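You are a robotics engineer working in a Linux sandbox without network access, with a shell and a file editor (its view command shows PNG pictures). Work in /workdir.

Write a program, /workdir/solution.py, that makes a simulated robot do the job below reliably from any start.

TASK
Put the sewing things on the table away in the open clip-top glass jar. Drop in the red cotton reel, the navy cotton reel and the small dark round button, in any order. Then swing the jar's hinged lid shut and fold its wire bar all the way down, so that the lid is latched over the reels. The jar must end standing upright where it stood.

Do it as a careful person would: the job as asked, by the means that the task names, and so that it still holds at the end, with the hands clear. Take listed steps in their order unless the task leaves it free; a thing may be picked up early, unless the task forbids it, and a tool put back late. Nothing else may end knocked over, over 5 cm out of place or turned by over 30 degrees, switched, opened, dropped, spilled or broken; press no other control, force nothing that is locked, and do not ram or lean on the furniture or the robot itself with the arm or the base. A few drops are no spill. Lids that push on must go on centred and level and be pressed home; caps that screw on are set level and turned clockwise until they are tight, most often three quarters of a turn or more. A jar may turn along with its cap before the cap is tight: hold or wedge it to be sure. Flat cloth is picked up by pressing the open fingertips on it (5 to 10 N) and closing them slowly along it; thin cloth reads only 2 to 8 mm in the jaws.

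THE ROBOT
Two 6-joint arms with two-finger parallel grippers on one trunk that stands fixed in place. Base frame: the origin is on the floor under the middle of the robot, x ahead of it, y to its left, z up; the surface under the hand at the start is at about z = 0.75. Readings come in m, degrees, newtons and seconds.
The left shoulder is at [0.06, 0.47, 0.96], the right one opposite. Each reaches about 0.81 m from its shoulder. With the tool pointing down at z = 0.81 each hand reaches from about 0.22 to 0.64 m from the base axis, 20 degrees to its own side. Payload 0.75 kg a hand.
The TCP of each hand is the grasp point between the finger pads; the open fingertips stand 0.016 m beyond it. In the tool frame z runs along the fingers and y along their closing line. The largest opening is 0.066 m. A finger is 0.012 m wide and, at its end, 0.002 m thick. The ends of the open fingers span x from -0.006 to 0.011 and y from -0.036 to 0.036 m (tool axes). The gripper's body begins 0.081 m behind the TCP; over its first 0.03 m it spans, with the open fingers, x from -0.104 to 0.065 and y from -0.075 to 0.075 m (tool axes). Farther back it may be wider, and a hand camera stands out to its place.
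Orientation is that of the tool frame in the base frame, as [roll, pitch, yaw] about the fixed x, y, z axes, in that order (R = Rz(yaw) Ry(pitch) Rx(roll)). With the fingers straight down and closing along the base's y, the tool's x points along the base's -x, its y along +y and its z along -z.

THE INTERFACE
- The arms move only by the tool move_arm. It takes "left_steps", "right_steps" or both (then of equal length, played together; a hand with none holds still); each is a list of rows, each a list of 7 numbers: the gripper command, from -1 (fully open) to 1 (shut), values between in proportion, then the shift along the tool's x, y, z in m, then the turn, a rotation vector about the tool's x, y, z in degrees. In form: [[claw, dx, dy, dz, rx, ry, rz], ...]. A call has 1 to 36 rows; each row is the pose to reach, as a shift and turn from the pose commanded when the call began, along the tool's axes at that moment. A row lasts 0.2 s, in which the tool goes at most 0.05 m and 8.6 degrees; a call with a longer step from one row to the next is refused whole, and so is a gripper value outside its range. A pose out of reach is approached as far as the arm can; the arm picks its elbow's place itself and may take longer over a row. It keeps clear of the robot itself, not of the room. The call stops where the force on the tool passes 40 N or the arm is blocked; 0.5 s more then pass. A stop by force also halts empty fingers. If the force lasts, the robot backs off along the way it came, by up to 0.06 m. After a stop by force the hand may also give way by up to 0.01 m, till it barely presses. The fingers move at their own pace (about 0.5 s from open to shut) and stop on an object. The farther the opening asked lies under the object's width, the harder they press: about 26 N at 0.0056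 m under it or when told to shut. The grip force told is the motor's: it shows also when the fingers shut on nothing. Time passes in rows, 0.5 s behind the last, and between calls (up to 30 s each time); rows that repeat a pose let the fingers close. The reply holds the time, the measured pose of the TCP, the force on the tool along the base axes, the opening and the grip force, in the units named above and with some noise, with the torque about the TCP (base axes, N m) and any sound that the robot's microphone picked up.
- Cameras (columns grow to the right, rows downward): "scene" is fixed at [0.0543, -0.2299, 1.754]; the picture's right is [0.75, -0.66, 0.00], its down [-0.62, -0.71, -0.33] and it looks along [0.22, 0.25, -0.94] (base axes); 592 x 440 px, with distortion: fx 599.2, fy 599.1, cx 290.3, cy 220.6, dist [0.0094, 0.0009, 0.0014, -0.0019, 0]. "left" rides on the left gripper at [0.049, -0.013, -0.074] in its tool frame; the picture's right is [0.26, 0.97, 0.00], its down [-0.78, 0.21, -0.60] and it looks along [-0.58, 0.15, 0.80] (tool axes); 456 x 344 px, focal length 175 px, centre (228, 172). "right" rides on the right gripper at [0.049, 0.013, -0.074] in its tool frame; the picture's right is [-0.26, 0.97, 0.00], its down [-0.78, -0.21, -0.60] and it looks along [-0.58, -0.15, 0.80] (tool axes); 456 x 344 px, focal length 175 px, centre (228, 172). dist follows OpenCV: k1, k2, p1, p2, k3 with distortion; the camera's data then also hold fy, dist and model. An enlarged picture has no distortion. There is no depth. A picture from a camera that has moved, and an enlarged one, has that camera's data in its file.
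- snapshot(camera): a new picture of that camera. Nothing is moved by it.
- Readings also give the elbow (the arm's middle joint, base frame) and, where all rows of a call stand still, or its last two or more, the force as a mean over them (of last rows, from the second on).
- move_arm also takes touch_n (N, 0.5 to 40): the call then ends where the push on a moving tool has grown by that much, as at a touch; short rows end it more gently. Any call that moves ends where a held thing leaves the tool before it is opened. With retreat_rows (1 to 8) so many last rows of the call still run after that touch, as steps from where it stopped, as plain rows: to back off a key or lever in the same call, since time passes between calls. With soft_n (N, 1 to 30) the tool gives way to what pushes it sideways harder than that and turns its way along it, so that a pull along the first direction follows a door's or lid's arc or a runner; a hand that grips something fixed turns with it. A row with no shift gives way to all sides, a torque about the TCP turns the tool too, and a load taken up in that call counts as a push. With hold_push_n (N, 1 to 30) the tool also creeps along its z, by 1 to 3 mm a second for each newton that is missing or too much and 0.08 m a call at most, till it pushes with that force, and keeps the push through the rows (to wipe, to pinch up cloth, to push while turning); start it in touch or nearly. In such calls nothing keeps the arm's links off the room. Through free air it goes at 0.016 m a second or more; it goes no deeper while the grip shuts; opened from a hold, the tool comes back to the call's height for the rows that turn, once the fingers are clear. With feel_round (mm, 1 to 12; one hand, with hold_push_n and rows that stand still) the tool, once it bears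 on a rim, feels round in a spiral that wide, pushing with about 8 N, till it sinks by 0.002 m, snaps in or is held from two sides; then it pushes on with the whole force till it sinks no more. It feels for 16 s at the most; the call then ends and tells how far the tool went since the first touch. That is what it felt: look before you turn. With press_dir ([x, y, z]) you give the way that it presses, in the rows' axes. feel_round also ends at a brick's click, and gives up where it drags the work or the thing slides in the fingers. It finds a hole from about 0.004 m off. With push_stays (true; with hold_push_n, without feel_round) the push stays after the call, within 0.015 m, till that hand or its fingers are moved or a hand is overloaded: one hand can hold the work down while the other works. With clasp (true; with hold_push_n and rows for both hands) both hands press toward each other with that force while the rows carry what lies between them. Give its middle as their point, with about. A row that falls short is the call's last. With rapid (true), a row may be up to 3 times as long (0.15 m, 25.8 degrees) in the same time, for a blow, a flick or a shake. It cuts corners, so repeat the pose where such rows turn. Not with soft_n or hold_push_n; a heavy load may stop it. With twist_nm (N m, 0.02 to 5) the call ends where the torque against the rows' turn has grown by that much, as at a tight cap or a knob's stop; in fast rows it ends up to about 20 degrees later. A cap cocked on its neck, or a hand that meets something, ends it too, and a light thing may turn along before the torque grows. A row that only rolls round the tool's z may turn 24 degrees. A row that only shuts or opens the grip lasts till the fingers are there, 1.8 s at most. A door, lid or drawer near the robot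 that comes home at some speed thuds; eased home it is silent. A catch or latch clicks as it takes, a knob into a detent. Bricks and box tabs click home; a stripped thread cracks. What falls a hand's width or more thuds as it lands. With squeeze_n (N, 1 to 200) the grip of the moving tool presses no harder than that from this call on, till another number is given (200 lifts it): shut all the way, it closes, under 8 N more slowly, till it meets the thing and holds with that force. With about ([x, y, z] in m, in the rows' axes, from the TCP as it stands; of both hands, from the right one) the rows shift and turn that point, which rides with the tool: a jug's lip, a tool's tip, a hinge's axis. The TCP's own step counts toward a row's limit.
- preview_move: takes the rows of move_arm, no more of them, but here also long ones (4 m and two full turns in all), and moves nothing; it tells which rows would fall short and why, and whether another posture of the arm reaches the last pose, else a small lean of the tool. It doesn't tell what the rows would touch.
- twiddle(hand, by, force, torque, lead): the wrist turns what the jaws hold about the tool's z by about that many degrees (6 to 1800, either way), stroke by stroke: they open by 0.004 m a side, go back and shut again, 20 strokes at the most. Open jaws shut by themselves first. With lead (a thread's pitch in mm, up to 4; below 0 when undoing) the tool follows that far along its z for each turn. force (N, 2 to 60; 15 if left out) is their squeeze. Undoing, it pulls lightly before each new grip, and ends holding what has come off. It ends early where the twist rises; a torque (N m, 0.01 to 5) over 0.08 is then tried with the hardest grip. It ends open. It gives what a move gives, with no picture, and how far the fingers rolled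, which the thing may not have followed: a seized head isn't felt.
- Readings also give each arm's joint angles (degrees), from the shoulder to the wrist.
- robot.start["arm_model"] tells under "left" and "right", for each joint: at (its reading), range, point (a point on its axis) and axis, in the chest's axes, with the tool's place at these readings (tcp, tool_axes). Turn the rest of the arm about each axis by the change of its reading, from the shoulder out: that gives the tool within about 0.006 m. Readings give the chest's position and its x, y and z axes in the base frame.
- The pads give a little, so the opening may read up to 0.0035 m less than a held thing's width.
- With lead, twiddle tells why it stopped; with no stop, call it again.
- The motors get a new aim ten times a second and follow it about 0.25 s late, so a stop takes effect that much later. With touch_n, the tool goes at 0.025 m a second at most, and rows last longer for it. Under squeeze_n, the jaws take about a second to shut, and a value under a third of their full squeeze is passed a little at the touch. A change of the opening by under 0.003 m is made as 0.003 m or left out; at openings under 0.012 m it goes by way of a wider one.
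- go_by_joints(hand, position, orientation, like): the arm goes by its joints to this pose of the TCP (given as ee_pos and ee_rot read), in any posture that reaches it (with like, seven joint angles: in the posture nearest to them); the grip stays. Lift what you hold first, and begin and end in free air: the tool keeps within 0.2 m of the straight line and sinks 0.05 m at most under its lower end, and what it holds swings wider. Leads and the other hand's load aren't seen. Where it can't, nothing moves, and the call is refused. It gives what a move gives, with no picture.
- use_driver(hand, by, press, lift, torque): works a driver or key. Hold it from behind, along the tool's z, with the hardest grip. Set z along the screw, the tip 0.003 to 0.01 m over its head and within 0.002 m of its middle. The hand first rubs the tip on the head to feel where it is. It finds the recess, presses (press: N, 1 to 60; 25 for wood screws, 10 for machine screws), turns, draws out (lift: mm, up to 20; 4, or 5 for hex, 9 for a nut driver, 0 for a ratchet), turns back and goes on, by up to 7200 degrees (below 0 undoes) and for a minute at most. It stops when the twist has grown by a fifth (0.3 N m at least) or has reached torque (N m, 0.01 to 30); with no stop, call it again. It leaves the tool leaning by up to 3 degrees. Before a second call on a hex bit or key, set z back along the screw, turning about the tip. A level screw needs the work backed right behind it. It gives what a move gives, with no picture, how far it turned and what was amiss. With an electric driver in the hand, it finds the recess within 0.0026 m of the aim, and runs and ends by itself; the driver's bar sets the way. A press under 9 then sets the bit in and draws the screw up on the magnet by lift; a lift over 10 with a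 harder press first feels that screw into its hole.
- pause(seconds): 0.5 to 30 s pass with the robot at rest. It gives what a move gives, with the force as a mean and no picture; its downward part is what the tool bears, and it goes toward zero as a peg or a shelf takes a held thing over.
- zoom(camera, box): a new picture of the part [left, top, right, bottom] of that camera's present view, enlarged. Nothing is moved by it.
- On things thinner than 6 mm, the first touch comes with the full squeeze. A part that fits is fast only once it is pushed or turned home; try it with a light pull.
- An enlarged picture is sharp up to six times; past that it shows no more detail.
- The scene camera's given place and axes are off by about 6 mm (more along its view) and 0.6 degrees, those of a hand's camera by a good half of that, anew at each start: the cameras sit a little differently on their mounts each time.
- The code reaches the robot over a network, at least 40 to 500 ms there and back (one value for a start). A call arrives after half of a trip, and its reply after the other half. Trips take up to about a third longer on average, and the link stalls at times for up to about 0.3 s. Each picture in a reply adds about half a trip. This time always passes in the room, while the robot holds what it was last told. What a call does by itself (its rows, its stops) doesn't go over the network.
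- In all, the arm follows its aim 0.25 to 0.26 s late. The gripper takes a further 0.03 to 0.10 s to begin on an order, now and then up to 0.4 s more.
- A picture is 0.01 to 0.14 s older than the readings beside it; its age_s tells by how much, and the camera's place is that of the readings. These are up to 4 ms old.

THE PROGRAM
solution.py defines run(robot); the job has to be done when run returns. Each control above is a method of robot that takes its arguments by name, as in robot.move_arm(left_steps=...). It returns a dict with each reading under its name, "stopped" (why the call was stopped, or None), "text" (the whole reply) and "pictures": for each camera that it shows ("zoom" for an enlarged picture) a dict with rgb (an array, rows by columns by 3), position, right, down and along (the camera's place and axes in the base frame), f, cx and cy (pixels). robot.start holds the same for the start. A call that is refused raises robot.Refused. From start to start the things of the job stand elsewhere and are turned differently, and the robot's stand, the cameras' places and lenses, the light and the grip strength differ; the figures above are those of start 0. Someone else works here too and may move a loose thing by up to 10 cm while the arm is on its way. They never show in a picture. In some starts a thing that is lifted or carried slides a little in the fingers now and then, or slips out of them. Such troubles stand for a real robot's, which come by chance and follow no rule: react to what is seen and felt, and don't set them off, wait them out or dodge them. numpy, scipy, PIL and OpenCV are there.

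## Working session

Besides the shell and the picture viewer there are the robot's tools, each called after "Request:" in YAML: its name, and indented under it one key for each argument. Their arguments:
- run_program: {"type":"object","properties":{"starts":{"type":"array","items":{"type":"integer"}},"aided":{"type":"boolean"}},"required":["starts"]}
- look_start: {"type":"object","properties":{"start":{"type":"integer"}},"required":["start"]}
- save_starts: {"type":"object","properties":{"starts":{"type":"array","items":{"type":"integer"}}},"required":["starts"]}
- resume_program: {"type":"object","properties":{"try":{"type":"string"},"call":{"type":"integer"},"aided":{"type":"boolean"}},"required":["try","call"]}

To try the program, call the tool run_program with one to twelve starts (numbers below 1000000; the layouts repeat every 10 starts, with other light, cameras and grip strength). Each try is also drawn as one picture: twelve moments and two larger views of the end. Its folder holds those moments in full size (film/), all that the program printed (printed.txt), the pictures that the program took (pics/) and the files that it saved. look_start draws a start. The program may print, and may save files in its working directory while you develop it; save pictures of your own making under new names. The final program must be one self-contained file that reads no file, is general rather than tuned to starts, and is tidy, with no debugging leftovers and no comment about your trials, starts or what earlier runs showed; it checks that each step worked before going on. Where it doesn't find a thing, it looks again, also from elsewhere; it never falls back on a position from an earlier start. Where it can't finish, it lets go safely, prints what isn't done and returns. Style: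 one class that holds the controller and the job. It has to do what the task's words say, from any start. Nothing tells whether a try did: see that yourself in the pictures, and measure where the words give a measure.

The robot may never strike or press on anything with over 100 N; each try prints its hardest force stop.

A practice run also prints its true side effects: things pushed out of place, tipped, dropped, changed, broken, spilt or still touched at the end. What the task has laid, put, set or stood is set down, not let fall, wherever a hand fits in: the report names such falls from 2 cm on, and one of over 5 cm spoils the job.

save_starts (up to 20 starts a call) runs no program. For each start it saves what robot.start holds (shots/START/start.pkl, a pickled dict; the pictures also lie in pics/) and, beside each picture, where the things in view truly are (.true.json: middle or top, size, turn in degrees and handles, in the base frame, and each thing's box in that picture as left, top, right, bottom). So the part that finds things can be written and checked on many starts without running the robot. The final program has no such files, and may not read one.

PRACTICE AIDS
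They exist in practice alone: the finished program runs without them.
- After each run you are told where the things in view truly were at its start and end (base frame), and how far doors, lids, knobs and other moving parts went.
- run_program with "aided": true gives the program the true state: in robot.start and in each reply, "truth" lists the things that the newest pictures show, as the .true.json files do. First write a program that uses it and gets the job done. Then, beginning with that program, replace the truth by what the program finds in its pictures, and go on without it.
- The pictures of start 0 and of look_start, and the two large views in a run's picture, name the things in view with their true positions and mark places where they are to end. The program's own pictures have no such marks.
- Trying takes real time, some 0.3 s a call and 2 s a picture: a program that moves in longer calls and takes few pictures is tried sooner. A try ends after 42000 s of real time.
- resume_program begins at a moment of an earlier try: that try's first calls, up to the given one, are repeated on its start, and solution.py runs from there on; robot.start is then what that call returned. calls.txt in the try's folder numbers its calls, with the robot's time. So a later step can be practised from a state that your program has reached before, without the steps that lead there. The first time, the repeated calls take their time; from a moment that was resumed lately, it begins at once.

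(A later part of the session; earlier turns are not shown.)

```bash
cd /workdir && cat src/a_head.py src/b_vision.py
```

```text
from functools import cache
from itertools import product
from types import SimpleNamespace

import cv2
import numpy as np
from scipy.ndimage import map_coordinates, maximum_filter
from scipy.optimize import least_squares, minimize
from scipy.spatial.transform import Rotation

X, Y, Z = np.eye(3)
TABLE = 0.75
AREA = np.array([[0.12, -0.50], [0.86, 0.50]])      # corners of the mapped part of the table

# The things. The jar's frame has x from its axis toward the wire bar, and z as the base's.
REEL_RADIUS, REEL_HEIGHT = 0.014, 0.034
BUTTON_RADIUS, BUTTON_HEIGHT = 0.012, 0.005
JAR_RADIUS, MOUTH_RADIUS, RIM = 0.050, 0.040, TABLE + 0.140
RING_RADIUS, RING_LEVEL = 0.0463, TABLE + 0.131
LID_RADIUS, LID_THICKNESS, LID_OPEN = 0.0486, 0.016, 115.0
LID_PIVOT = np.array([-0.050, 0.0, RIM])
BAR_LENGTH, BAR_OPEN = 0.033, 110.0
BAR_PIVOT = np.array([0.0525, 0.0, TABLE + 0.130])


# ---------------------------------------------------------------- geometry

def changed(record, **fields):
    return SimpleNamespace(**{**vars(record), **fields})


def unit(v):
    return np.asarray(v, float) / np.linalg.norm(v, axis=-1, keepdims=True)


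def turn(axis, degrees):
    spins = np.multiply.outer(np.radians(degrees), axis)
    return Rotation.from_rotvec(spins.reshape(-1, 3)).as_matrix().reshape(*spins.shape, 3)


def heading(v):
    return np.degrees(np.arctan2(v[1], v[0]))


def circle(n, start=0.0):
    a = np.radians(start) + np.arange(n) * 2 * np.pi / n
    return np.c_[np.cos(a), np.sin(a), np.zeros(n)]


def lattice(*axes):
    return np.stack(np.meshgrid(*axes, indexing="ij"), -1).reshape(-1, len(axes))


def from_jar(jar, points):
    """Points of the jar's frame in the base frame; a jar is (x, y, rise, heading of its bar)."""
    jar = np.asarray(jar, float)
    return np.asarray(points) @ np.swapaxes(turn(Z, jar[..., 3]), -1, -2) + (jar[:, None, :3] if jar.ndim > 1 else jar[:3])


def on_lid(points, angle):
    """Points given from the hinge of the shut lid, with the lid opened by that angle."""
    return LID_PIVOT + np.asarray(points) @ turn(Y, -angle).T


def on_bar(points, angle):
    """Points given from the pivot of the bar, x along it, with the bar raised by that angle."""
    return BAR_PIVOT + np.asarray(points) @ turn(Y, 90 - angle).T


# ---------------------------------------------------------------- pictures

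def make_view(picture):
    rgb = np.ascontiguousarray(picture["rgb"])
    axes = Rotation.from_matrix(np.c_[picture["right"], picture["down"], picture["along"]]).as_matrix()
    return SimpleNamespace(rgb=rgb, seen=np.ones(rgb.shape[:2], bool), p=np.array(picture["position"], float),
                           R=axes, f=float(picture["f"]), c=np.array([picture["cx"], picture["cy"]]) - 0.5)


def project(view, points):
    d = (np.asarray(points) - view.p) @ view.R
    return view.c + view.f * d[..., :2] / np.maximum(d[..., 2:], 1e-3)


def on_level(view, pixels, z):
    rays = (np.asarray(pixels, float) - view.c) / view.f @ view.R[:, :2].T + view.R[:, 2]
    return view.p + rays * (z - view.p[2]) / rays[..., 2:]


def read(image, pixels):
    return map_coordinates(image, [pixels[..., 1], pixels[..., 0]], order=1)


def levelled(views, area=AREA, step=0.001, slant=3.0):
    """Pictures from one place, joined and redrawn as if the camera looked straight down."""
    xs, ys = (np.arange(lo, hi, step) for lo, hi in zip(*area))
    ground = lattice(xs, ys, [TABLE]).reshape(len(xs), len(ys), 3)
    eye = views[0].p
    rgb, seen = np.zeros(ground.shape, np.uint8), np.zeros(ground.shape[:2], bool)
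    steep = np.linalg.norm(ground - eye, axis=2) < slant * (eye[2] - TABLE)
    for view in views:
        uv = project(view, ground).astype(np.float32)
        new = steep & ~seen & (cv2.remap(view.seen.astype(np.float32), uv, None, cv2.INTER_LINEAR) > 0.99)
        rgb[new] = cv2.remap(view.rgb, uv, None, cv2.INTER_LINEAR)[new]
        seen |= new
    return SimpleNamespace(rgb=rgb, seen=seen, p=eye, R=np.c_[Y, X, -Z], f=(eye[2] - TABLE) / step,
                           c=(eye[1::-1] - area[0][::-1]) / step)


def lab(rgb):
    return cv2.cvtColor(rgb, cv2.COLOR_RGB2LAB).astype(np.float32)


def edge_field(view, blur, floor=5.0):
    """At each pixel the doubled angle of the colour gradient, as a vector of length 0 to 1."""
    smooth = cv2.GaussianBlur(lab(view.rgb), (0, 0), 0.8)
    gx, gy = cv2.Sobel(smooth, -1, 1, 0) / 8, cv2.Sobel(smooth, -1, 0, 1) / 8
    tensor = np.dstack([(gx * gx - gy * gy).sum(2), (2 * gx * gy).sum(2), (gx * gx + gy * gy).sum(2)])
    tensor *= cv2.erode(view.seen.astype(np.uint8), np.ones((7, 7)))[..., None]
    return cv2.GaussianBlur(tensor[..., :2] / (tensor[..., 2:] + floor ** 2), (0, 0), blur)


def edge_support(view, field, starts, ends):
    """How well the picture's edges follow each short stretch of a model."""
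    a, b = project(view, starts), project(view, ends)
    along, middle = unit(b - a + 1e-9), (a + b) / 2
    return (read(field[..., 0], middle) * (along[..., 1] ** 2 - along[..., 0] ** 2)
            - read(field[..., 1], middle) * 2 * along[..., 0] * along[..., 1])


def round_edges(field, radius):
    """For every pixel of a levelled view, how well a circle round it follows the edges."""
    n = int(radius) + 2
    dx, dy = np.meshgrid(*[np.arange(-n, n + 1, dtype=np.float32)] * 2)
    r = np.hypot(dx, dy) + 1e-6
    band = np.clip(1 - abs(r - radius), 0, 1).astype(np.float32)
    band /= band.sum() * r * r
    return cv2.filter2D(field[..., 0], -1, band * (dx * dx - dy * dy)) + cv2.filter2D(field[..., 1], -1, band * 2 * dx * dy)


def peaks(score, spacing, count, least):
    rows, columns = np.nonzero((score == maximum_filter(score, int(spacing))) & (score > least))
    order = np.argsort(-score[rows, columns])[:count]
    return np.c_[columns, rows][order]


def climb(score, guess, steps):
    """The nearest maximum of a function, and its value."""
    guess, steps = np.asarray(guess, float), np.asarray(steps, float)
    simplex = np.r_[np.zeros((1, len(guess))), np.eye(len(guess))]
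    best = minimize(lambda x: -score(guess + x * steps), simplex[0], method="Nelder-Mead",
                    options=dict(initial_simplex=simplex, xatol=0.03, fatol=1e-4))
    return guess + best.x * steps, -best.fun


def stretches(corners, pieces):
    """A line through these corners, cut up: the starts and the ends of its pieces."""
    corners = np.asarray(corners, float)
    at = np.arange((len(corners) - 1) * pieces + 1) / pieces
    points = np.stack([np.interp(at, np.arange(len(corners)), c) for c in corners.T], -1)
    return np.array([points[:-1], points[1:]])


def closed(corners):
    return np.r_[corners, corners[:1]]


def tint(rgb, green, blue, spread):
    """How near each pixel's shares of green and blue, against red, are to these: 0 to 1."""
    f = rgb.astype(np.float32) + 1
    return np.exp(-0.5 * (((f[..., 1] / f[..., 0] - green) / spread[0]) ** 2 + ((f[..., 2] / f[..., 0] - blue) / spread[1]) ** 2))


def roughness(rgb, size):
    values = lab(rgb)
    mean = cv2.blur(values, (size, size))
    return np.sqrt(np.maximum(cv2.blur(values * values, (size, size)) - mean * mean, 0).sum(2))


# ---------------------------------------------------------------- finding the jar

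def bar_outline(angle):
    return stretches(on_bar([[0, -0.011, 0], [BAR_LENGTH, -0.009, 0], [BAR_LENGTH, 0.009, 0], [0, 0.011, 0]], angle), 10)


def jar_outline(lid, bar):
    """The edges that show from above: the lid's seal, the bar, and the neck ring or else the lid's top with its wire."""
    parts = [stretches(on_lid(closed(LID_RADIUS * circle(20)) + [JAR_RADIUS, 0, 0.001], lid), 4), bar_outline(bar)]
    if lid > 60:
        parts.append(stretches(closed(RING_RADIUS * circle(14, 90)) + RING_LEVEL * Z, 5))
    else:
        parts.append(stretches(on_lid(closed(RING_RADIUS * circle(20)) + [JAR_RADIUS, 0, 0.012], lid), 3))
        parts.append(stretches(on_lid([[0, 0, 0.015], [2 * JAR_RADIUS, 0, 0.015]], lid), 40))
    return np.concatenate(parts, 1)


def jar_support(view, field, jars, outline):
    return edge_support(view, field, from_jar(jars, outline[0]), from_jar(jars, outline[1])).mean(-1)


def find_jar(top, lid, bar):
    """Search a levelled view for the jar, by its round top first: its likeliest place, or None."""
    field = edge_field(top, 1.0)
    level = RING_LEVEL if lid > 60 else RIM + 0.012
    rings = round_edges(field, 0.99 * RING_RADIUS * top.f / (top.p[2] - level))
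    seal = tint(top.rgb, 0.40, 0.15, (0.10, 0.12)) * (roughness(top.rgb, 7) < 7) * (lid > 60)
    outline = jar_outline(lid, bar)
    face = on_lid(np.vstack([r * circle(12) for r in (0.012, 0.024, 0.036)]) + JAR_RADIUS * X, lid)

    def score(jars):
        return jar_support(top, field, jars, outline) + 0.3 * read(seal, project(top, from_jar(jars, face))).mean(-1)

    found = []
    for pixel in peaks(rings, 9, 12, 0.03):
        x, y, _ = on_level(top, pixel, level)
        jars = lattice([x], [y], [0.0], np.arange(0, 360, 2))
        found.append(climb(score, jars[score(jars).argmax()], [0.001, 0.001, 0.005, 1.5]))
    return max(found, key=lambda f: f[1], default=[None])[0]


def fit_jar(view, fields, guess, outline, rise):
    """The jar's place near a guess that agrees best with a close view, and the agreement; rise is its likely error in height."""
    near = guess + lattice(*[np.arange(-0.012, 0.0121, 0.002)] * 2, [0.0], np.arange(-9, 10, 3))
    jar = near[jar_support(view, fields[0], near, outline).argmax()] * [1, 1, rise > 0, 1]
    for field, step in zip(fields, (0.0015, 0.0006)):
        jar, support = climb(lambda j: jar_support(view, field, j, outline) - 0.002 * (j[2] / (rise + 1e-9)) ** 2,
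                             jar, [step, step, step * (rise > 0), 1.0])
    return jar, support


def fit_jar_state(view, guess, lid, bar, rise):
    """The jar's place and the angles of its lid and bar, which are expected as given; None if it isn't there."""
    scale = view.f / np.linalg.norm(from_jar(guess, RIM * Z) - view.p)
    fields = [edge_field(view, max(0.7, blur * scale), 8.0) for blur in (0.0015, 0.0006)]
    jar, support = fit_jar(view, fields, guess, jar_outline(lid, bar), rise)
    return (jar, lid, bar) if support > 0.3 else None


def floor_changed(jar, before, after):
    """Do two scene views show something new on the jar's floor?"""
    floor = from_jar(jar, (TABLE + 0.015) * Z)
    a, b = (cv2.GaussianBlur(close_up(view, floor, 0.06).rgb.astype(np.float32) + 10, (0, 0), 1.5) for view in (before, after))
    ratio = np.log(b / a)
    change = abs(ratio - np.median(ratio, (0, 1))).max(2)
    rows, columns = np.indices(change.shape) - 60
    return ((change > 0.2) & (np.hypot(rows, columns) < 45)).sum() > 60
```

```bash
cd /workdir && cat src/b2_things.py src/b3_hand.py src/b4_fixtures.py src/c_arm.py src/c2_solids.py
```

```text
# ---------------------------------------------------------------- finding the sewing things

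def wooden(rgb):
    """The bare ends of a reel."""
    pale = np.clip((rgb[..., 0] - 200.0) / 55, 0, 1)
    return tint(rgb, 0.80 + 0.04 * pale, 0.52 + 0.06 * pale, (0.10, 0.10)) * np.clip((rgb[..., 0] - 70.0) / 40, 0, 1)


def dark_brown(rgb):
    return tint(rgb, 0.70, 0.52, (0.11, 0.16)) * np.clip((150.0 - rgb[..., 0]) / 40, 0, 1)


KINDS = {"reel": (REEL_RADIUS, REEL_HEIGHT, wooden), "button": (BUTTON_RADIUS, BUTTON_HEIGHT, dark_brown)}


def make_thing(kind, place, score, axis=Z):
    """A reel or the button, with the place of its middle."""
    return SimpleNamespace(kind=kind, place=np.array(place), score=float(score), axis=axis, radius=KINDS[kind][0], height=KINDS[kind][1])


def find_discs(top, kind):
    """Things of this kind that stand in a levelled view, by the size and colour of their round tops."""
    radius, height, colour = KINDS[kind]
    r = 0.97 * radius * top.f / (top.p[2] - TABLE - height)
    rim = round_edges(edge_field(top, 0.08 * r), r)
    core = cv2.getStructuringElement(cv2.MORPH_ELLIPSE, (2 * int(0.75 * r) + 1,) * 2).astype(np.float32)
    fill = cv2.filter2D((colour(top.rgb) * top.seen).astype(np.float32), -1, core / core.sum())
    score = np.maximum(rim, 0) * fill
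    return [make_thing(kind, on_level(top, at, TABLE + height) - height / 2 * Z, score[at[1], at[0]]) for at in peaks(score, 2 * r, 8, 0.1)]


def find_things(top):
    return [thing for kind in KINDS for thing in find_discs(top, kind) if thing.score > 0.3]


def spot(view, thing):
    """The thing as a close view shows it near its place, or None."""
    found = find_discs(close_up(view, thing.place, 0.045), thing.kind)
    return next((t for t in found if t.score > 0.2 and np.linalg.norm(t.place - thing.place) < 0.015), None)


def close_up(view, place, half):
    """A levelled view of what lies within so far of a place, at a millimetre a pixel there."""
    middle = on_level(view, project(view, place), TABLE)[:2]
    size = (view.p[2] - TABLE) / (view.p[2] - place[2])
    return levelled([view], np.array([middle - half * size, middle + half * size]), 0.001 * size)


# ---------------------------------------------------------------- finding the hand

def without_fingers(shot, gap):
    """Leave out of a view in the tool's frame what the fingers cover."""
    points = finger_points(gap)
    seen = np.ones(shot.seen.shape, np.uint8)
    for side in (1, -1):
        finger = points[(side * points[:, 1] >= 0) & (points[:, 2] > -0.06)]
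        cv2.fillConvexPoly(seen, cv2.convexHull(np.round(project(shot, finger)).astype(np.int32)), 0)
    return changed(shot, seen=seen > 0)


def without_robot(view):
    """Leave out what is dark and grey, as the robot is."""
    brightest, darkest = view.rgb.max(2), view.rgb.min(2)
    robot = ((brightest < 120) & (brightest - darkest < 10 + 0.15 * brightest)).astype(np.uint8)
    robot = cv2.dilate(cv2.morphologyEx(robot, cv2.MORPH_OPEN, np.ones((7, 7))), np.ones((5, 5)))
    return changed(view, seen=view.seen & (robot == 0))


def cloth_matches(cloth, view, scale, half, reach):
    """Patches of the cloth's pattern found in both: their places on the table, and in the view."""
    top = levelled([view], slant=2.6)
    usable = cv2.erode((top.seen & cloth.seen)[::scale, ::scale].astype(np.uint8), np.ones((2 * half + 1,) * 2), borderValue=0)
    mine, known = (cv2.resize(lab(v.rgb) * np.float32([0.5, 1, 1]), None, fx=1 / scale, fy=1 / scale,
                              interpolation=cv2.INTER_AREA) for v in (top, cloth))
    stride = max(half // 2 + 1, int(np.sqrt(usable.sum() / 450)))
    pairs = []
    for i, j in stride * np.argwhere(usable[::stride, ::stride]):
        patch = mine[i - half:i + half + 1, j - half:j + half + 1]
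        if patch.std((0, 1)).sum() < 5:
            continue
        i0, j0 = max(0, i - half - reach), max(0, j - half - reach)
        fit = cv2.matchTemplate(known[i0:i + half + reach + 1, j0:j + half + reach + 1], patch, cv2.TM_CCOEFF_NORMED)
        m, n = np.unravel_index(fit.argmax(), fit.shape)
        if fit[m, n] < 0.7 or not (0 < m < fit.shape[0] - 1 and 0 < n < fit.shape[1] - 1):
            continue
        w = fit[m - 1:m + 2, n - 1:n + 2]
        slope = np.array([w[1, 2] - w[1, 0], w[2, 1] - w[0, 1]]) / 2
        cross = (w[2, 2] + w[0, 0] - w[0, 2] - w[2, 0]) / 4
        bend = np.array([[w[1, 2] + w[1, 0] - 2 * w[1, 1], cross], [cross, w[2, 1] + w[0, 1] - 2 * w[1, 1]]])
        sharp, flat = np.linalg.eigvalsh(bend)
        if flat < 0.12 * sharp:
            pairs.append([np.array([j0 + half + n, i0 + half + m]) - np.clip(np.linalg.solve(bend, slope), -1, 1), (j, i)])
    pixels = np.reshape(pairs, (-1, 2, 2)) * scale + (scale - 1) / 2
    return on_level(cloth, pixels[:, 0], TABLE), project(view, on_level(top, pixels[:, 1], TABLE))


def locate(cloth, view):
    """The view with its camera put where the cloth's pattern shows it to be; None if it shows too little."""
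    bare = without_robot(view)
    height = view.p[2] - TABLE
    half = int(np.clip(40 * height, 6, 11))

    def moved(x):
        return changed(bare, p=view.p + x[:3], R=Rotation.from_rotvec(x[3:]).as_matrix() @ view.R)

    x = np.zeros(6)
    for scale, size, reach, tolerance in ((3, half, int(8 + 50 * height), 0.008), (2, half, 7, 0.003), (1, half + 6, 4, 0.0012)):
        places, pixels = cloth_matches(cloth, moved(x), scale, size, reach)
        if len(places) < 8:
            return None

        def miss(x):
            return (on_level(moved(x), pixels, TABLE) - places)[:, :2] / tolerance

        for slack in (4, 1):
            x = least_squares(lambda x: np.r_[miss(x).ravel() / slack, x[:3] / 0.05, x[3:] / 0.3], x,
                              loss="cauchy", f_scale=0.5, x_scale=[0.01] * 3 + [0.05] * 3).x
    agree = np.linalg.norm(miss(x), axis=1) < 1
    if agree.sum() < 15 or agree.mean() < 0.5 or np.linalg.svd(places[agree] - places[agree].mean(0))[1][1] < 0.06:
        return None
    return changed(moved(x), seen=view.seen)


def mount_error(views):
    """How far the hand camera sits from its given place, from the open fingers' outline.

    The views' cameras are given in the tool's frame. Returns the shift and how well the outline fits.
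    """
    bright = np.max([np.clip((2.0 * v.rgb.max(2) - v.rgb.min(2) - 40) / 130, 0, 1) for v in views], 0)
    finger = np.array([[0.0128, 0.0565, -0.02], [0.0078, 0.033, 0.016], [-0.0022, 0.033, 0.016], [-0.0152, 0.0366, -0.02]])
    starts, ends = np.concatenate([stretches(finger, 12), stretches((finger * [1, -1, 1])[::-1], 12)], 1)
    outward = unit(project(views[0], ends) - project(views[0], starts))[:, ::-1] * [-1, 1]

    def contrast(shift, width):
        pixels = project(views[0], (starts + ends) / 2 - shift[..., None, :])
        return (read(bright, pixels + width * outward) - read(bright, pixels - width * outward)).mean(-1)

    shifts = lattice(*[np.arange(-0.012, 0.0121, 0.0015)] * 3)
    return climb(lambda shift: contrast(shift, 1.5), shifts[contrast(shifts, 3).argmax()], [0.001] * 3)


# ---------------------------------------------------------------- finding what else stands on the table

def best_round(top, radius, z, colour):
    """The place and score of the best circle of that radius at that height, filled with that colour."""
    r = radius * top.f / (top.p[2] - z)
    core = cv2.getStructuringElement(cv2.MORPH_ELLIPSE, (2 * int(0.9 * r) + 1,) * 2).astype(np.float32)
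    fill = cv2.filter2D((colour * top.seen).astype(np.float32), -1, core / core.sum())
    score = np.maximum(round_edges(edge_field(top, 1.5), r), 0) * fill
    row, column = np.unravel_index(score.argmax(), score.shape)
    return on_level(top, (column, row), z), float(score[row, column])


def find_mill(top):
    """The coffee mill's solids, by the brass bowl on its square box."""
    bowl, score = best_round(top, 0.054, TABLE + 0.153, tint(top.rgb, 0.72, 0.30, (0.14, 0.16)) * (roughness(top.rgb, 5) > 2))
    if score < 0.18:
        return []
    x, y, _ = bowl
    square = stretches(closed(0.070 * np.sqrt(2) * circle(4, 45)) + (TABLE + 0.096) * Z, 20)
    turns = lattice([x], [y], [0.0], np.arange(0, 90, 1.5))
    yaw = turns[jar_support(top, edge_field(top, 2.0), turns, square).argmax(), 3]
    spokes = circle(36)
    arm = [x, y, TABLE + 0.175] + spokes[:, None] * np.linspace(0.012, 0.045, 10)[:, None]
    grey = top.rgb.min(2) / (top.rgb.max(2) + 10.0)
    knob = np.array([x, y, 0]) + 0.075 * spokes[read(grey, project(top, arm)).mean(1).argmax()]
    return [box([-0.076, -0.076, TABLE], [0.076, 0.076, TABLE + 0.098], np.array([x, y, 0]), turn(Z, yaw)),
            cylinder([x, y, TABLE], [x, y, TABLE + 0.155], 0.056),
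            cylinder([x, y, TABLE + 0.175], knob + (TABLE + 0.175) * Z, 0.016),
            cylinder(knob + (TABLE + 0.17) * Z, knob + (TABLE + 0.218) * Z, 0.018)]


def find_dish(top):
    """The wooden dish of walnuts, as a solid."""
    rim, score = best_round(top, 0.074, TABLE + 0.036, tint(top.rgb, 0.64, 0.38, (0.10, 0.14)))
    return [cylinder([rim[0], rim[1], TABLE], rim + 0.003 * Z, 0.077)] if score > 0.18 else []


def find_green_things(top):
    """The sponge and its like, as low boxes."""
    rgb = top.rgb.astype(np.float32)
    green = cv2.morphologyEx((rgb[..., 1] > 1.15 * rgb[..., 0] + 3).astype(np.uint8), cv2.MORPH_OPEN, np.ones((9, 9)))
    solids = []
    for contour in cv2.findContours(green, cv2.RETR_EXTERNAL, cv2.CHAIN_APPROX_SIMPLE)[0]:
        corners = on_level(top, cv2.boxPoints(cv2.minAreaRect(contour)), TABLE + 0.032)
        length, width = np.linalg.norm(corners[[1, 3]] - corners[0], axis=1) / 2 + 0.004
        if min(length, width) > 0.015:
            solids.append(box([-length, -width, -0.032], [length, width, 0.002], corners.mean(0), turn(Z, heading(corners[1] - corners[0]))))
    return solids


# ---------------------------------------------------------------- the arms

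HANDS = ("left", "right")
SIDE = {"left": 1, "right": -1}
OTHER = {"left": "right", "right": "left"}
UPPER_ARM, ELBOW_CRANK, FOREARM, WRIST_TO_TCP = 0.3058, 11.22, 0.300, 0.200
JOINT_LOW = np.array([-170, -95, 10, -165, 15, -168])
JOINT_HIGH = np.array([170, 66, 165, 165, 121, 168])
TIP = np.array([0.0028, 0.0, 0.016])                # between the fingertips, in the tool's frame
EYE = np.array([0.049, 0.0, -0.074])                # about where the hand camera is
WIDEST = 0.066

# In degrees: how far each joint trails its command by friction, and how far by its load.
FRICTION = np.array([0.15, 1.08, 0.38, 0.18, 0.20, 0.18])
SAG = np.array([0.0, -0.75, 0.1, 0.0, -0.58, 0.0])
# The likely errors of the joint readings (degrees) and of an arm's place (metres): at first, and their change between looks.
ERROR_AT_FIRST = np.array([1.5, 1.0, 1.0, 3.5, 3.0, 3.0, 0.007, 0.007, 0.004])
ERROR_DRIFT = np.array([0.08, 0.15, 0.15, 0.4, 0.4, 0.4, 0.0008, 0.0008, 0.0008])


def shoulder(hand):
    return np.array([0.06, 0.47 * SIDE[hand], 0.96])


def pointing(yaw, lean=0.0, toward=0.0):
    """The tool's axes: fingers down with the camera looking along yaw, then leaning toward a heading."""
    yaw, lean, toward = np.broadcast_arrays(yaw, lean, np.radians(toward))
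    axis = np.stack([np.sin(toward), -np.cos(toward), 0 * toward], -1)
    return Rotation.from_rotvec(axis * np.radians(lean)[..., None]).as_matrix() @ turn(Z, yaw) @ np.diag([-1.0, 1, -1])


def rest_pose(hand):
    return np.array([0.30, 0.45 * SIDE[hand], 1.10]), pointing(-45 * SIDE[hand])


def overview_pose(hand):
    """High above everything, with a free view of the table's far half."""
    return np.array([0.50, 0.20 * SIDE[hand], 1.13]), pointing(-30 * SIDE[hand], 30, -30 * SIDE[hand])


def posture(hand, p, R):
    """For poses of the TCP: joint angles, elbows, wrists, and the reach in metres left to spare."""
    wrist = p - WRIST_TO_TCP * R[..., 2]
    d = wrist - shoulder(hand)
    span = np.linalg.norm(d, axis=-1)
    swing, rise = np.arctan2(d[..., 1], d[..., 0]), np.arcsin(d[..., 2] / span)
    upper = rise + np.arccos(np.clip((UPPER_ARM ** 2 + span ** 2 - FOREARM ** 2) / (2 * UPPER_ARM * span), -1, 1))
    fore = rise - np.arccos(np.clip((FOREARM ** 2 + span ** 2 - UPPER_ARM ** 2) / (2 * FOREARM * span), -1, 1))
    frame = turn(Z, np.degrees(swing)) @ turn(Y, -np.degrees(fore))
    m = np.swapaxes(frame, -1, -2) @ R @ turn(Y, -90)
    joints = np.degrees(np.stack([swing, np.pi / 2 - upper, upper - fore, np.arctan2(m[..., 1, 0], -m[..., 2, 0]),
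                                  np.arccos(np.clip(m[..., 0, 0], -1, 1)), np.arctan2(m[..., 0, 1], m[..., 0, 2])], -1))
    return joints + [0, -ELBOW_CRANK, ELBOW_CRANK, 0, 0, 0], wrist - FOREARM * frame[..., 0], wrist, UPPER_ARM + FOREARM - span


def tool_pose(hand, joints):
    """The poses of the TCP at these joint angles."""
    swing, lift, elbow, roll, bend, spin = np.moveaxis(joints, -1, 0)
    frame = turn(Z, swing) @ turn(Y, lift + elbow - 90)
    R = frame @ turn(X, roll) @ turn(Y, bend) @ turn(X, spin) @ turn(Y, 90)
    upper = (turn(Z, swing) @ turn(Y, lift + ELBOW_CRANK))[..., 2]
    return shoulder(hand) + UPPER_ARM * upper + FOREARM * frame[..., 0] + WRIST_TO_TCP * R[..., 2], R


def between(a, b, share):
    """The pose at that share of the way from a to b."""
    spin = Rotation.from_matrix(a[1].T @ b[1]).as_rotvec()
    return a[0] + share * (b[0] - a[0]), a[1] @ Rotation.from_rotvec(share * spin).as_matrix()


def angle_between(R, Q):
    return np.degrees(Rotation.from_matrix(np.swapaxes(R, -1, -2) @ Q).magnitude())


def spaced(way, step, degrees):
    """Poses along a way, without its first, at most a step and so many degrees apart."""
    poses = []
    for a, b in zip(way, way[1:]):
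        n = max(1, int(np.ceil(max(np.linalg.norm(b[0] - a[0]) / step, angle_between(a[1], b[1]) / degrees))))
        poses += [between(a, b, k / n) for k in range(1, n + 1)]
    return poses


def claw_for(gap):
    return float(np.clip(1 - 2 * gap / WIDEST, -1, 1))


# ---------------------------------------------------------------- solids

def box(low, high, origin=np.zeros(3), axes=np.eye(3)):
    low, high = np.array(low, float), np.array(high, float)
    return SimpleNamespace(centre=origin + axes @ (low + high) / 2, axes=axes, half=(high - low) / 2, wall=None)


def cylinder(foot, top, radius, bore=0.0):
    foot, top = np.array(foot, float), np.array(top, float)
    axes = Rotation.align_vectors([top - foot], [Z])[0].as_matrix()
    wall = (radius + bore) / 2 if bore else 0.0
    return SimpleNamespace(centre=(foot + top) / 2, axes=axes, half=np.array([radius - wall, np.linalg.norm(top - foot) / 2]), wall=wall)


def distance(solids, points):
    """From each point to the nearest of the solids; below zero inside one."""
    flat = np.asarray(points, np.float32).reshape(-1, 3)
    nearest = np.full(len(flat), 1.0, np.float32)
    for solid in solids:
        q = solid.axes.T.astype(np.float32) @ (flat - solid.centre.astype(np.float32)).T
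        if solid.wall is not None:
            q = np.array([np.hypot(q[0], q[1]) - np.float32(solid.wall), q[2]])
        out = abs(q) - solid.half[:, None].astype(np.float32)
        nearest = np.minimum(nearest, np.sqrt((np.maximum(out, 0) ** 2).sum(0)) + np.minimum(out.max(0), 0))
    return nearest.reshape(np.shape(points)[:-1])


def sight_room(solids, eye, places):
    """How far from the solids the line of sight to each place passes."""
    lines = places[..., None, :] + unit(eye - places)[..., None, :] * np.arange(0, 0.24, 0.012)[:, None]
    return distance(solids, lines).min(-1)


PLINTH = box([-0.4, -0.8, 0.0], [0.182, 0.8, 0.838])
TABLE_TOP = box([-1, -2, 0.0], [2, 2, TABLE])

# The gripper behind its fingers, in the tool's frame: rail, motor, camera housing with its bracket, hand camera, wrist.
GRIPPER_BODY = [([-0.024, -0.076, -0.110], [0.028, 0.076, -0.077]), ([-0.040, -0.030, -0.145], [0.022, 0.030, -0.086]),
                ([-0.112, -0.023, -0.140], [-0.058, 0.023, -0.094]), ([-0.060, -0.015, -0.138], [-0.040, 0.015, -0.112]),
                ([0.028, -0.024, -0.094], [0.066, 0.024, -0.070]), ([-0.040, -0.036, -0.220], [0.024, 0.036, -0.145])]
# Sections of a finger, from its tip back: z, least and most x, least and most y beyond half the opening.
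FINGER = np.array([[0.016, -0.0022, 0.0078, 0.0, 0.002], [-0.020, -0.016, 0.017, 0.003, 0.017], [-0.040, -0.023, 0.024, 0.005, 0.026],
                   [-0.055, -0.026, 0.031, 0.006, 0.028], [-0.076, -0.020, 0.022, 0.006, 0.028]])


def body_points():
    points = []
    for low, high in GRIPPER_BODY:
        grid = lattice(*(np.linspace(a, b, 2 + int((b - a) / 0.022)) for a, b in zip(low, high)))
        points.append(grid[(np.isclose(grid, low) | np.isclose(grid, high)).any(1)])
    return np.vstack(points)


def finger_points(gap):
    points = []
    for z in np.arange(0.016, -0.07, -0.006):
        x0, x1, y0, y1 = (np.interp(-z, -FINGER[:, 0], column) for column in FINGER.T[1:])
        ys = gap / 2 + np.array([y0, y1])
        points.append(lattice([x0, (x0 + x1) / 2, x1], np.r_[ys, -ys], [z]))
    return np.vstack(points)


BODY_POINTS = body_points()


def placed(points, p, R):
    """Points of the tool's frame in the base frame, for each of the poses."""
    return p[..., None, :] + points @ np.swapaxes(R, -1, -2)


def thing_solid(thing):
    return cylinder(thing.place - thing.axis * thing.height / 2, thing.place + thing.axis * thing.height / 2, thing.radius)


def grasp_place(thing, R):
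    """Where the TCP is when the fingertips reach a little past a thing's middle, or down to the table."""
    tip = thing.place + 0.007 * R[..., 2]
    lowest = tip[..., 2] - 0.005 * abs(R[..., 2, 0])
    return tip - R @ TIP + np.multiply.outer(np.maximum(TABLE - lowest, 0), Z)


def opening_for(thing):
    return 2 * thing.radius + 0.02


def jar_solids(jar, lid, bar):
    """The jar with its lid and bar at these angles; None leaves that part out."""
    solids = [cylinder(*from_jar(jar, [TABLE * Z, RIM * Z]), JAR_RADIUS, MOUTH_RADIUS)]
    if lid is not None:
        solids.append(cylinder(*from_jar(jar, on_lid([[JAR_RADIUS, 0, 0], [JAR_RADIUS, 0, LID_THICKNESS]], lid)), JAR_RADIUS))
        solids.append(cylinder(*from_jar(jar, on_lid([[0, 0, 0.008], [0.104, 0, 0.008]], lid)), 0.008))
    if bar is not None:
        solids.append(box([0, -0.012, -0.002], [BAR_LENGTH + 0.002, 0.012, 0.002],
                          from_jar(jar, BAR_PIVOT), turn(Z, jar[3]) @ turn(Y, 90 - bar)))
    return solids
```

```bash
cd /workdir && cat src/d_job.py
```

```text
# ---------------------------------------------------------------- the controller and the job

SPARE_REACH = 0.024                 # nearer to full stretch, the joints' friction reads as a large force
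TRAVEL_ROOM = 0.025                 # kept round the hand on its way
WORK_ROOM = 0.003                   # the least that is kept round it where it creeps
APPROACH = 0.08                     # length of the straight way in to a grasp or a drop
QUARTERS = ([0, 0, 298, 224], [294, 0, 592, 224], [0, 216, 298, 440], [294, 216, 592, 440])


class Job:
    """Drives both arms: finds the things, drops them into the jar, shuts the lid and folds the bar."""

    def __init__(self, robot):
        self.robot = robot
        self.state = robot.start
        self.gap = dict.fromkeys(HANDS, WIDEST)                 # the opening last asked for
        self.load = dict.fromkeys(HANDS)                        # the thing held, placed in the tool's frame
        self.lead = {hand: np.zeros(6) for hand in HANDS}       # where each joint's command lies within its friction
        self.errors = {hand: np.zeros(9) for hand in HANDS}     # of the six joint readings, and of the arm's place
        self.doubt = {hand: np.diag(ERROR_AT_FIRST ** 2) for hand in HANDS}
        self.mount = {hand: np.zeros(3) for hand in HANDS}      # from a hand camera's given place to its true one
        self.finger_shots = {hand: [] for hand in HANDS}
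        self.scene = make_view(robot.start["pictures"]["scene"])
        self.scene_shift = np.zeros(3)
        self.cloth = self.pattern = self.jar = self.jar_view = None
        self.lid, self.bar, self.clicked = LID_OPEN, BAR_OPEN, False
        self.fixtures, self.things = [], []
        self.misses = []                                        # places where a grasp came to nothing
        self.fallen = None                                      # the thing that last left a hand in the air
        self.outside = ["reel", "reel", "button"]

    # ------------------------------------------------------------ moving

    def call(self, control, **arguments):
        reply = getattr(self.robot, control)(**arguments)
        if "left_ee_pos" in reply:
            self.state = reply
        self.clicked |= "click" in str(reply.get("heard"))
        return reply

    def reading(self, hand):
        return np.array(self.state[f"{hand}_ee_pos"]), Rotation.from_euler("xyz", self.state[f"{hand}_ee_rot"], degrees=True).as_matrix()

    def pose_at(self, hand, joints, errors=None):
        """The true poses of the TCP at these joint readings."""
        errors = self.errors[hand] if errors is None else errors
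        p, R = tool_pose(hand, joints + errors[:6])
        return p + errors[6:], R

    def pose(self, hand, errors=None):
        return self.pose_at(hand, posture(hand, *self.reading(hand))[0], errors)

    def arm(self, hand, p, R):
        """For true poses of the TCP: the joint readings, elbows, wrists, and the reach left to spare."""
        joints, elbow, wrist, spare = posture(hand, p - self.errors[hand][6:], R)
        return joints - self.errors[hand][:6], elbow, wrist, spare

    def move(self, hand, way, step=0.035):
        """Go through these true poses. The joints stick, so each is led by its friction in the way it has to turn."""
        poses = spaced([self.pose(hand), *way], step, 7.0)
        for first in range(0, len(poses), 16):
            joints = self.arm(hand, *map(np.array, zip(self.pose(hand), *poses[first:first + 16])))[0]
            leads = [self.lead[hand]]
            for change in np.diff(joints, axis=0):
                leads.append(leads[-1] + np.minimum(abs(change) / 0.15, 1) * (np.sign(change) * FRICTION - leads[-1]))
            aims = list(zip(*tool_pose(hand, joints + SAG + leads)))
            p0, R0 = aims[0]
            rows = [[claw_for(self.gap[hand]), *(R0.T @ (p - p0)).tolist(), *Rotation.from_matrix(R0.T @ R).as_rotvec(degrees=True).tolist()]
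                    for p, R in spaced(aims, 0.048, 8.4)]
            stopped = self.call("move_arm", **{f"{hand}_steps": rows})["stopped"]
            if stopped:
                self.lead[hand] = np.zeros(6)
                raise RuntimeError(f"the {hand} arm was stopped: {stopped}")
            short = joints[-1] - self.arm(hand, *self.pose(hand))[0]
            self.lead[hand] = np.clip(leads[-1] + short * (abs(leads[-1]) < 0.95 * FRICTION), -FRICTION, FRICTION)

    def creep(self, hand, goal, step=0.02):
        """Go straight to a pose in short calls, each of which makes good what the one before fell short."""
        for pose in spaced([self.pose(hand), goal], step, 6.0):
            self.move(hand, [pose], step=0.008)

    def settle(self, hand, goal, within):
        for _ in range(3):
            if np.linalg.norm(self.pose(hand)[0] - goal[0]) > within:
                self.move(hand, [goal], step=0.008)

    def press(self, hand, way, most):
        """Go on along a direction in small steps, till the hand is held up by what it touches."""
        start, R = self.pose(hand)
        behind = 0.0
        for _ in range(int(most / 0.002)):
            gone = (self.pose(hand)[0] - start) @ way
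            self.move(hand, [(start + (gone + 0.002) * way, R)])
            behind = max(behind + gone + 0.002 - (self.pose(hand)[0] - start) @ way, 0)
            if behind > 0.003:
                return

    def grip(self, hand, gap):
        """Ask for this opening, and return the one reached."""
        if gap != self.gap[hand]:
            self.gap[hand] = gap
            self.call("move_arm", **{f"{hand}_steps": [[claw_for(gap), 0, 0, 0, 0, 0, 0]]})
        return self.state[f"{hand}_finger_gap"]

    def travel(self, hand, goal):
        """Go to a pose by a way that is clear of everything known, with the other hand out of the way."""
        self.park(OTHER[hand])
        self.follow_route(hand, goal)

    def follow_route(self, hand, goal):
        legs = next(filter(None, (self.route(hand, self.pose(hand), goal, share * TRAVEL_ROOM) for share in (1, 0.7, 0.4))), None)
        if legs is None:
            raise RuntimeError(f"no clear way for the {hand} hand")
        for leg in legs:
            self.move(hand, leg)
        self.settle(hand, goal, 0.006)

    def park(self, hand):
        """The hand goes to its side, out of the scene camera's view."""
        if np.linalg.norm(self.pose(hand)[0] - rest_pose(hand)[0]) > 0.05:
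            self.back_out(hand)
            self.follow_route(hand, rest_pose(hand))

    def back_out(self, hand):
        """If the hand is close to something, leave it along the line with the most room."""
        p, R = self.pose(hand)
        solids = [*self.solids(), TABLE_TOP]
        if self.room(hand, p, R, solids) < 0.015:
            ways = unit(lattice([0, 1], [0, 1], [0, 1])[1:] @ [Z, unit((p - self.jar[:3]) * [1, 1, 0]), -R[:, 2]])
            lines = p + ways[:, None] * np.linspace(0.005, 0.06, 12)[:, None]
            Rs = np.broadcast_to(R, (*lines.shape, 3))
            merit = np.minimum(self.room(hand, lines, Rs, solids), 0.02).sum(1) + self.reaches(hand, lines, Rs).mean(1)
            self.creep(hand, (lines[merit.argmax(), -1], R))

    # ------------------------------------------------------------ planning

    def solids(self, without=None, **angles):
        """What a hand must keep clear of; lid and bar may be given other angles, or None to leave them out."""
        jar = [] if self.jar is None else jar_solids(self.jar, **{"lid": self.lid, "bar": self.bar, **angles})
        return [PLINTH, *self.fixtures, *jar, *(thing_solid(thing) for thing in self.things if thing is not without)]

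    def reaches(self, hand, p, R):
        joints, _, _, spare = self.arm(hand, p, R)
        return (spare > SPARE_REACH) & (joints > JOINT_LOW).all(-1) & (joints < JOINT_HIGH).all(-1)

    def room(self, hand, p, R, solids, gap=None, load=None):
        """At each pose, the least distance from the solids to the gripper, its load and the forearm."""
        load = load or self.load[hand]
        if gap is None:
            gap = 2 * load.radius if load else self.gap[hand]
        _, elbow, wrist, _ = self.arm(hand, p, R)
        forearm = wrist[..., None, :] + np.linspace(0, 1, 8)[:, None] * (elbow - wrist)[..., None, :]
        rooms = [distance(solids, placed(np.r_[BODY_POINTS, finger_points(gap)], p, R)).min(-1),
                 distance(solids, forearm).min(-1) - 0.04]
        if load:
            rooms.append(distance(solids, p + R @ load.place) - np.hypot(load.radius, load.height / 2))
        return np.min(rooms, 0)

    def route(self, hand, start, goal, margin):
        """The shortest clear way by at most two poses between, as legs along which the joints turn evenly."""
        solids = [*self.solids(), TABLE_TOP]
        ends = [(p, float(self.room(hand, p, R, solids))) for p, R in (start, goal)]

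        def leg(a, b, fine):
            return self.pose_at(hand, np.linspace(a, b, max(2, int(np.ceil(abs(b - a).max() / fine)) + 1)))

        def clear(a, b):
            p, R = leg(a, b, 3.0)
            needed = np.min([np.minimum(margin, room - 0.003 + 0.2 * np.linalg.norm(p - end, axis=1)) for end, room in ends], 0)
            return (self.room(hand, p, R, solids) > needed).all()

        def length(a, b):
            return np.linalg.norm((b - a) * [1.5, 1.5, 1.2, 0.5, 0.6, 0.3], axis=-1)

        def near(p, R):
            own = self.arm(hand, p, R)[0]
            away = unit((p - shoulder(hand)) * [1, 1, 0])
            back, up, inward, lean = lattice([0, 0.05], [0, 0.04, 0.08, 0.13, 0.19, 0.26], [0, 0.07], [0, 15, 30]).T
            ps = p - np.outer(back, R[:, 2]) + np.outer(up, Z) - np.outer(inward, away)
            Rs = turn(np.cross(away, Z), lean) @ R
            good = self.reaches(hand, ps, Rs) & (self.room(hand, ps, Rs, solids) > margin) & (ps[:, 2] < 1.2)
            return np.array([own] + [q for q in self.arm(hand, ps[good], Rs[good])[0] if length(own, q) > 1])

        first, last = near(*start), near(*goal)
        total = (length(first[0], first) + 15 * (np.arange(len(first)) > 0))[:, None] + length(first[:, None], last) \
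            + length(last, last[0]) + 15 * (np.arange(len(last)) > 0)
        leaves = cache(lambda i: i == 0 or clear(first[0], first[i]))
        arrives = cache(lambda j: j == 0 or clear(last[j], last[0]))
        for i, j in zip(*np.unravel_index(np.argsort(total, axis=None), total.shape)):
            if leaves(i) and arrives(j) and clear(first[i], last[j]):
                stops = [first[0], *first[i:i + bool(i)], *last[j:j + bool(j)], last[0]]
                return [list(zip(*leg(a, b, 4.0)))[1:] for a, b in zip(stops, stops[1:])]
        return None

    def outlook(self, p, R):
        """The share of the hand camera's view that falls on the cloth's known pattern."""
        rays = unit(lattice([-1.6, -1.0, -0.5], [-1.0, -0.5, 0, 0.5, 1.0], [0.7])) @ np.swapaxes(R, -1, -2)
        eye = placed(EYE[None], p, R)
        ground = eye + rays * (eye[..., 2:] - TABLE) / np.maximum(-rays[..., 2:], 1e-3)
        return (read(self.pattern, project(self.cloth, ground)) * (rays[..., 2] < -0.4)).mean(-1)

    def choose(self, hand, p, R, cost, slack):
        """The best of many ways, each a row of places p at one orientation R, as a plan; None if none will do.

        slack tells for some of the ways how much more room they have than they need.
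        """
        joints, _, _, spare = self.arm(hand, p, R[:, None])
        cost = (cost + 2.0 * np.maximum(0.6 - self.outlook(p[:, 0], R), 0) + abs(joints[:, 0, 5]) / 400
                + np.maximum(0.05 - spare.min(1), 0) / 0.04 + np.maximum(30 - joints[..., 4].min(1), 0) / 30)
        cost[~self.reaches(hand, p, R[:, None]).all(1)] = np.inf
        order = np.argsort(cost)[:np.isfinite(cost).sum()]
        best = None
        for batch in np.array_split(order, len(order) // 40 + 1):
            if len(batch) == 0 or (best and cost[batch[0]] > best.cost):
                break
            spare = slack(p[batch], R[batch, None])
            total = np.where(spare > 0, cost[batch] + 6.0 * np.exp(-abs(spare) / 0.004), np.inf)
            if total.min() < (best.cost if best else np.inf):
                i = batch[total.argmin()]
                best = SimpleNamespace(hand=hand, places=p[i], R=R[i], cost=total.min())
        return best

    def plan_grasp(self, hand, thing):
        """The way in to a thing, from above down to its grasp. An upright reel may also be taken high up and askew."""
        upright = thing.kind == "reel" and thing.axis[2] > 0.5
        styles = np.array([[0, 0], [0, 0.010], [15, 0.006], [-15, 0.006], [28, 0.011], [-28, 0.011]][:6 if upright else 1])
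        yaw, lean, steep, style = lattice(np.arange(0, 360, 7.5), np.arange(-56, 57, 8), [0, 1], range(len(styles))).T
        roll, rise = styles[style.astype(int)].T
        R = pointing(yaw, lean, yaw) @ turn(X, roll)
        backs = APPROACH * np.array([1, 0.65, 0.35, 0.15, 0])
        p = (grasp_place(thing, R) + np.outer(rise, Z))[:, None] + backs[:, None] * unit(np.outer(steep, Z) - R[..., 2])[:, None]
        askew = abs(R[..., 1] @ thing.axis)
        cost = (lean / (18 if thing.kind == "button" else 28)) ** 2 + (askew / 0.14) ** 2 + rise / 0.005 + 0.3 * steep
        solids = self.solids(without=thing)
        return self.choose(hand, p, R, np.where(askew < 0.5, cost, np.inf), lambda p, R: (
            self.room(hand, p, R, solids, opening_for(thing)) - WORK_ROOM - 0.17 * backs).min(1))

    def plan_drop(self, hand, load):
        """The way from above the jar into its mouth, as deep as the hand fits."""
        away = heading(self.jar[:3] - shoulder(hand))
        yaw, lean, aside, level = lattice(np.arange(0, 360, 15), np.arange(0, 51, 10), [-40, 0, 40], np.arange(-0.035, 0.03, 0.008)).T
        R = pointing(yaw, lean, away + aside)
        centre = from_jar(self.jar, RIM * Z) + np.outer(level, Z) + 0.012 * R[..., 2] * [1, 1, 0]
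        backs = APPROACH * np.array([1, 0.65, 0.35, 0.15, 0])
        p = (centre - R @ load.place)[:, None] + backs[:, None] * unit(Z - R[..., 2])[:, None]
        cost = np.where((lean == 0) & (aside != 0), np.inf, (lean / 35) ** 2 + (level + 0.035) / 0.02 + 4 * np.maximum(level, 0) / 0.02)
        solids = self.solids()
        return self.choose(hand, p, R, cost, lambda p, R: (
            self.room(hand, p, R, solids, 2 * load.radius + 0.008, load) - 2 * WORK_ROOM - 0.14 * backs).min(1))

    def plan_set_down(self, hand, load):
        """The way down to a free place on the cloth within the other hand's reach, with the load level as it was."""
        x, y, yaw = lattice(np.arange(0.23, 0.56, 0.03), np.arange(-0.30, 0.31, 0.03), np.arange(-180, 180, 15)).T
        places, R = np.c_[x, y, np.full(len(x), load.level)], turn(Z, yaw) @ load.taken_with
        backs = APPROACH * np.array([1, 0.5, 0])
        p = (places - R @ load.place)[:, None] + backs[:, None] * Z
        solids = self.solids()
        far = np.linalg.norm(places - shoulder(OTHER[hand]), axis=1)
        cost = (np.maximum(far - 0.56, 0) + np.maximum(0.11 - distance(solids, places), 0)) / 0.01 \
            + np.linalg.norm(places - self.pose(hand)[0], axis=1) / 0.1 + 2 * (sight_room(solids, self.cloth.p, places) < 0.03)
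        return self.choose(hand, p, R, cost, lambda p, R: (self.room(hand, p, R, solids, WIDEST) - 0.015 - 0.1 * backs).min(1))

    def plan_push(self, hand, tips, stages, lean_cost):
        """The way that takes the shut fingertips through these places of the jar's frame.

        stages holds for each place the solids to keep clear of, and the room needed.
        """
        yaw, lean, toward = lattice(np.arange(0, 360, 15), np.arange(0, 65, 8), np.arange(0, 360, 15)).T
        R = pointing(yaw + self.jar[3], lean, toward + self.jar[3])
        p = from_jar(self.jar, tips) - (R @ TIP)[:, None]
        cost = np.where((lean == 0) & (toward != 0), np.inf, lean_cost(np.radians(yaw), lean, np.radians(toward)))
        return self.choose(hand, p, R, cost, lambda p, R: np.min(
            [self.room(hand, p[:, k], R[:, 0], solids, 0.0) - needed for k, (solids, needed) in enumerate(stages)], 0))

    def plan_lid(self, hand, radius):
        """The way down behind the lid, so far from its hinge, and round with it till it is shut."""
        behind = on_lid([radius, 0, LID_THICKNESS + 0.115 - radius], self.lid)
        arc = [on_lid([np.interp(a, [0, 40], [0.060, radius]), 0, LID_THICKNESS + 0.003], a)
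               for a in np.linspace(self.lid, 0, 2 + int(self.lid / 12))]
        stages = [(self.solids(), 0.018), (self.solids(), 0.006)] + [(self.solids(lid=None), 0.006)] * len(arc)
        return self.plan_push(hand, [behind + 0.045 * Z, behind, *arc], stages, lambda yaw, lean, toward: (
            (lean / 40) ** 2 + lean * (1 - np.cos(toward)) / 40 + 0.5 * abs(np.sin(2 * yaw)) + (radius - 0.075) / 0.005))

    def plan_bar(self, hand):
        """The way down onto the bar's end, and round with it till it lies on the jar.

        The broad ends of the fingers lie across the wire and lean inward, so the push goes through the jar's foot.
        """
        arc = [on_bar([BAR_LENGTH + np.interp(a, [0, 40], [0.004, 0]), 0, np.interp(a, [0, 40], [0.007, 0.001])], a)
               for a in np.linspace(self.bar, 0, 2 + int(self.bar / 10))]
        off = unit(arc[0] - arc[1] + 0.002 * X)
        stages = [(self.solids(), 0.018), (self.solids(), 0.002)] + [(self.solids(bar=None), -0.003)] * len(arc)
        return self.plan_push(hand, [arc[0] + 0.04 * off + 0.02 * (X + Z), arc[0] + 0.015 * off, *arc], stages, lambda yaw, lean, toward: (
            (lean / 50) ** 2 + np.maximum(32 + lean * np.cos(toward), 0) / 20 + 3 * np.sin(yaw) ** 2))

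    def plan_look(self, places, weights):
        """The hand and pose whose camera sees the most of these weighted places, and which of them it sees."""
        p = lattice(np.arange(0.24, 0.62, 0.07), np.arange(-0.40, 0.41, 0.08), [TABLE + 0.15, TABLE + 0.24])
        solids = self.solids()
        clear = np.array([sight_room(solids, at + 0.07 * Z, places) > 0.008 for at in p])
        best = 0, None, None, None
        for hand, R in product(HANDS, pointing(np.arange(0, 360, 45))):
            Rs = np.broadcast_to(R, (len(p), 3, 3))
            good = self.reaches(hand, p, Rs) & (self.room(hand, p, Rs, solids, WIDEST) > TRAVEL_ROOM)
            x, y, z = np.moveaxis((places - p[:, None]) @ R - EYE, -1, 0)
            sees = clear & good[:, None] & (-z < x) & (x < -0.45 * z + 0.02) & (abs(y) < 0.7 * z) & (np.hypot(np.hypot(x, y), z) < 0.38)
            i = (sees @ weights).argmax()
            best = max(best, (sees[i] @ weights, hand, (p[i], R), sees[i]), key=lambda option: option[0])
        return best[1:]
```

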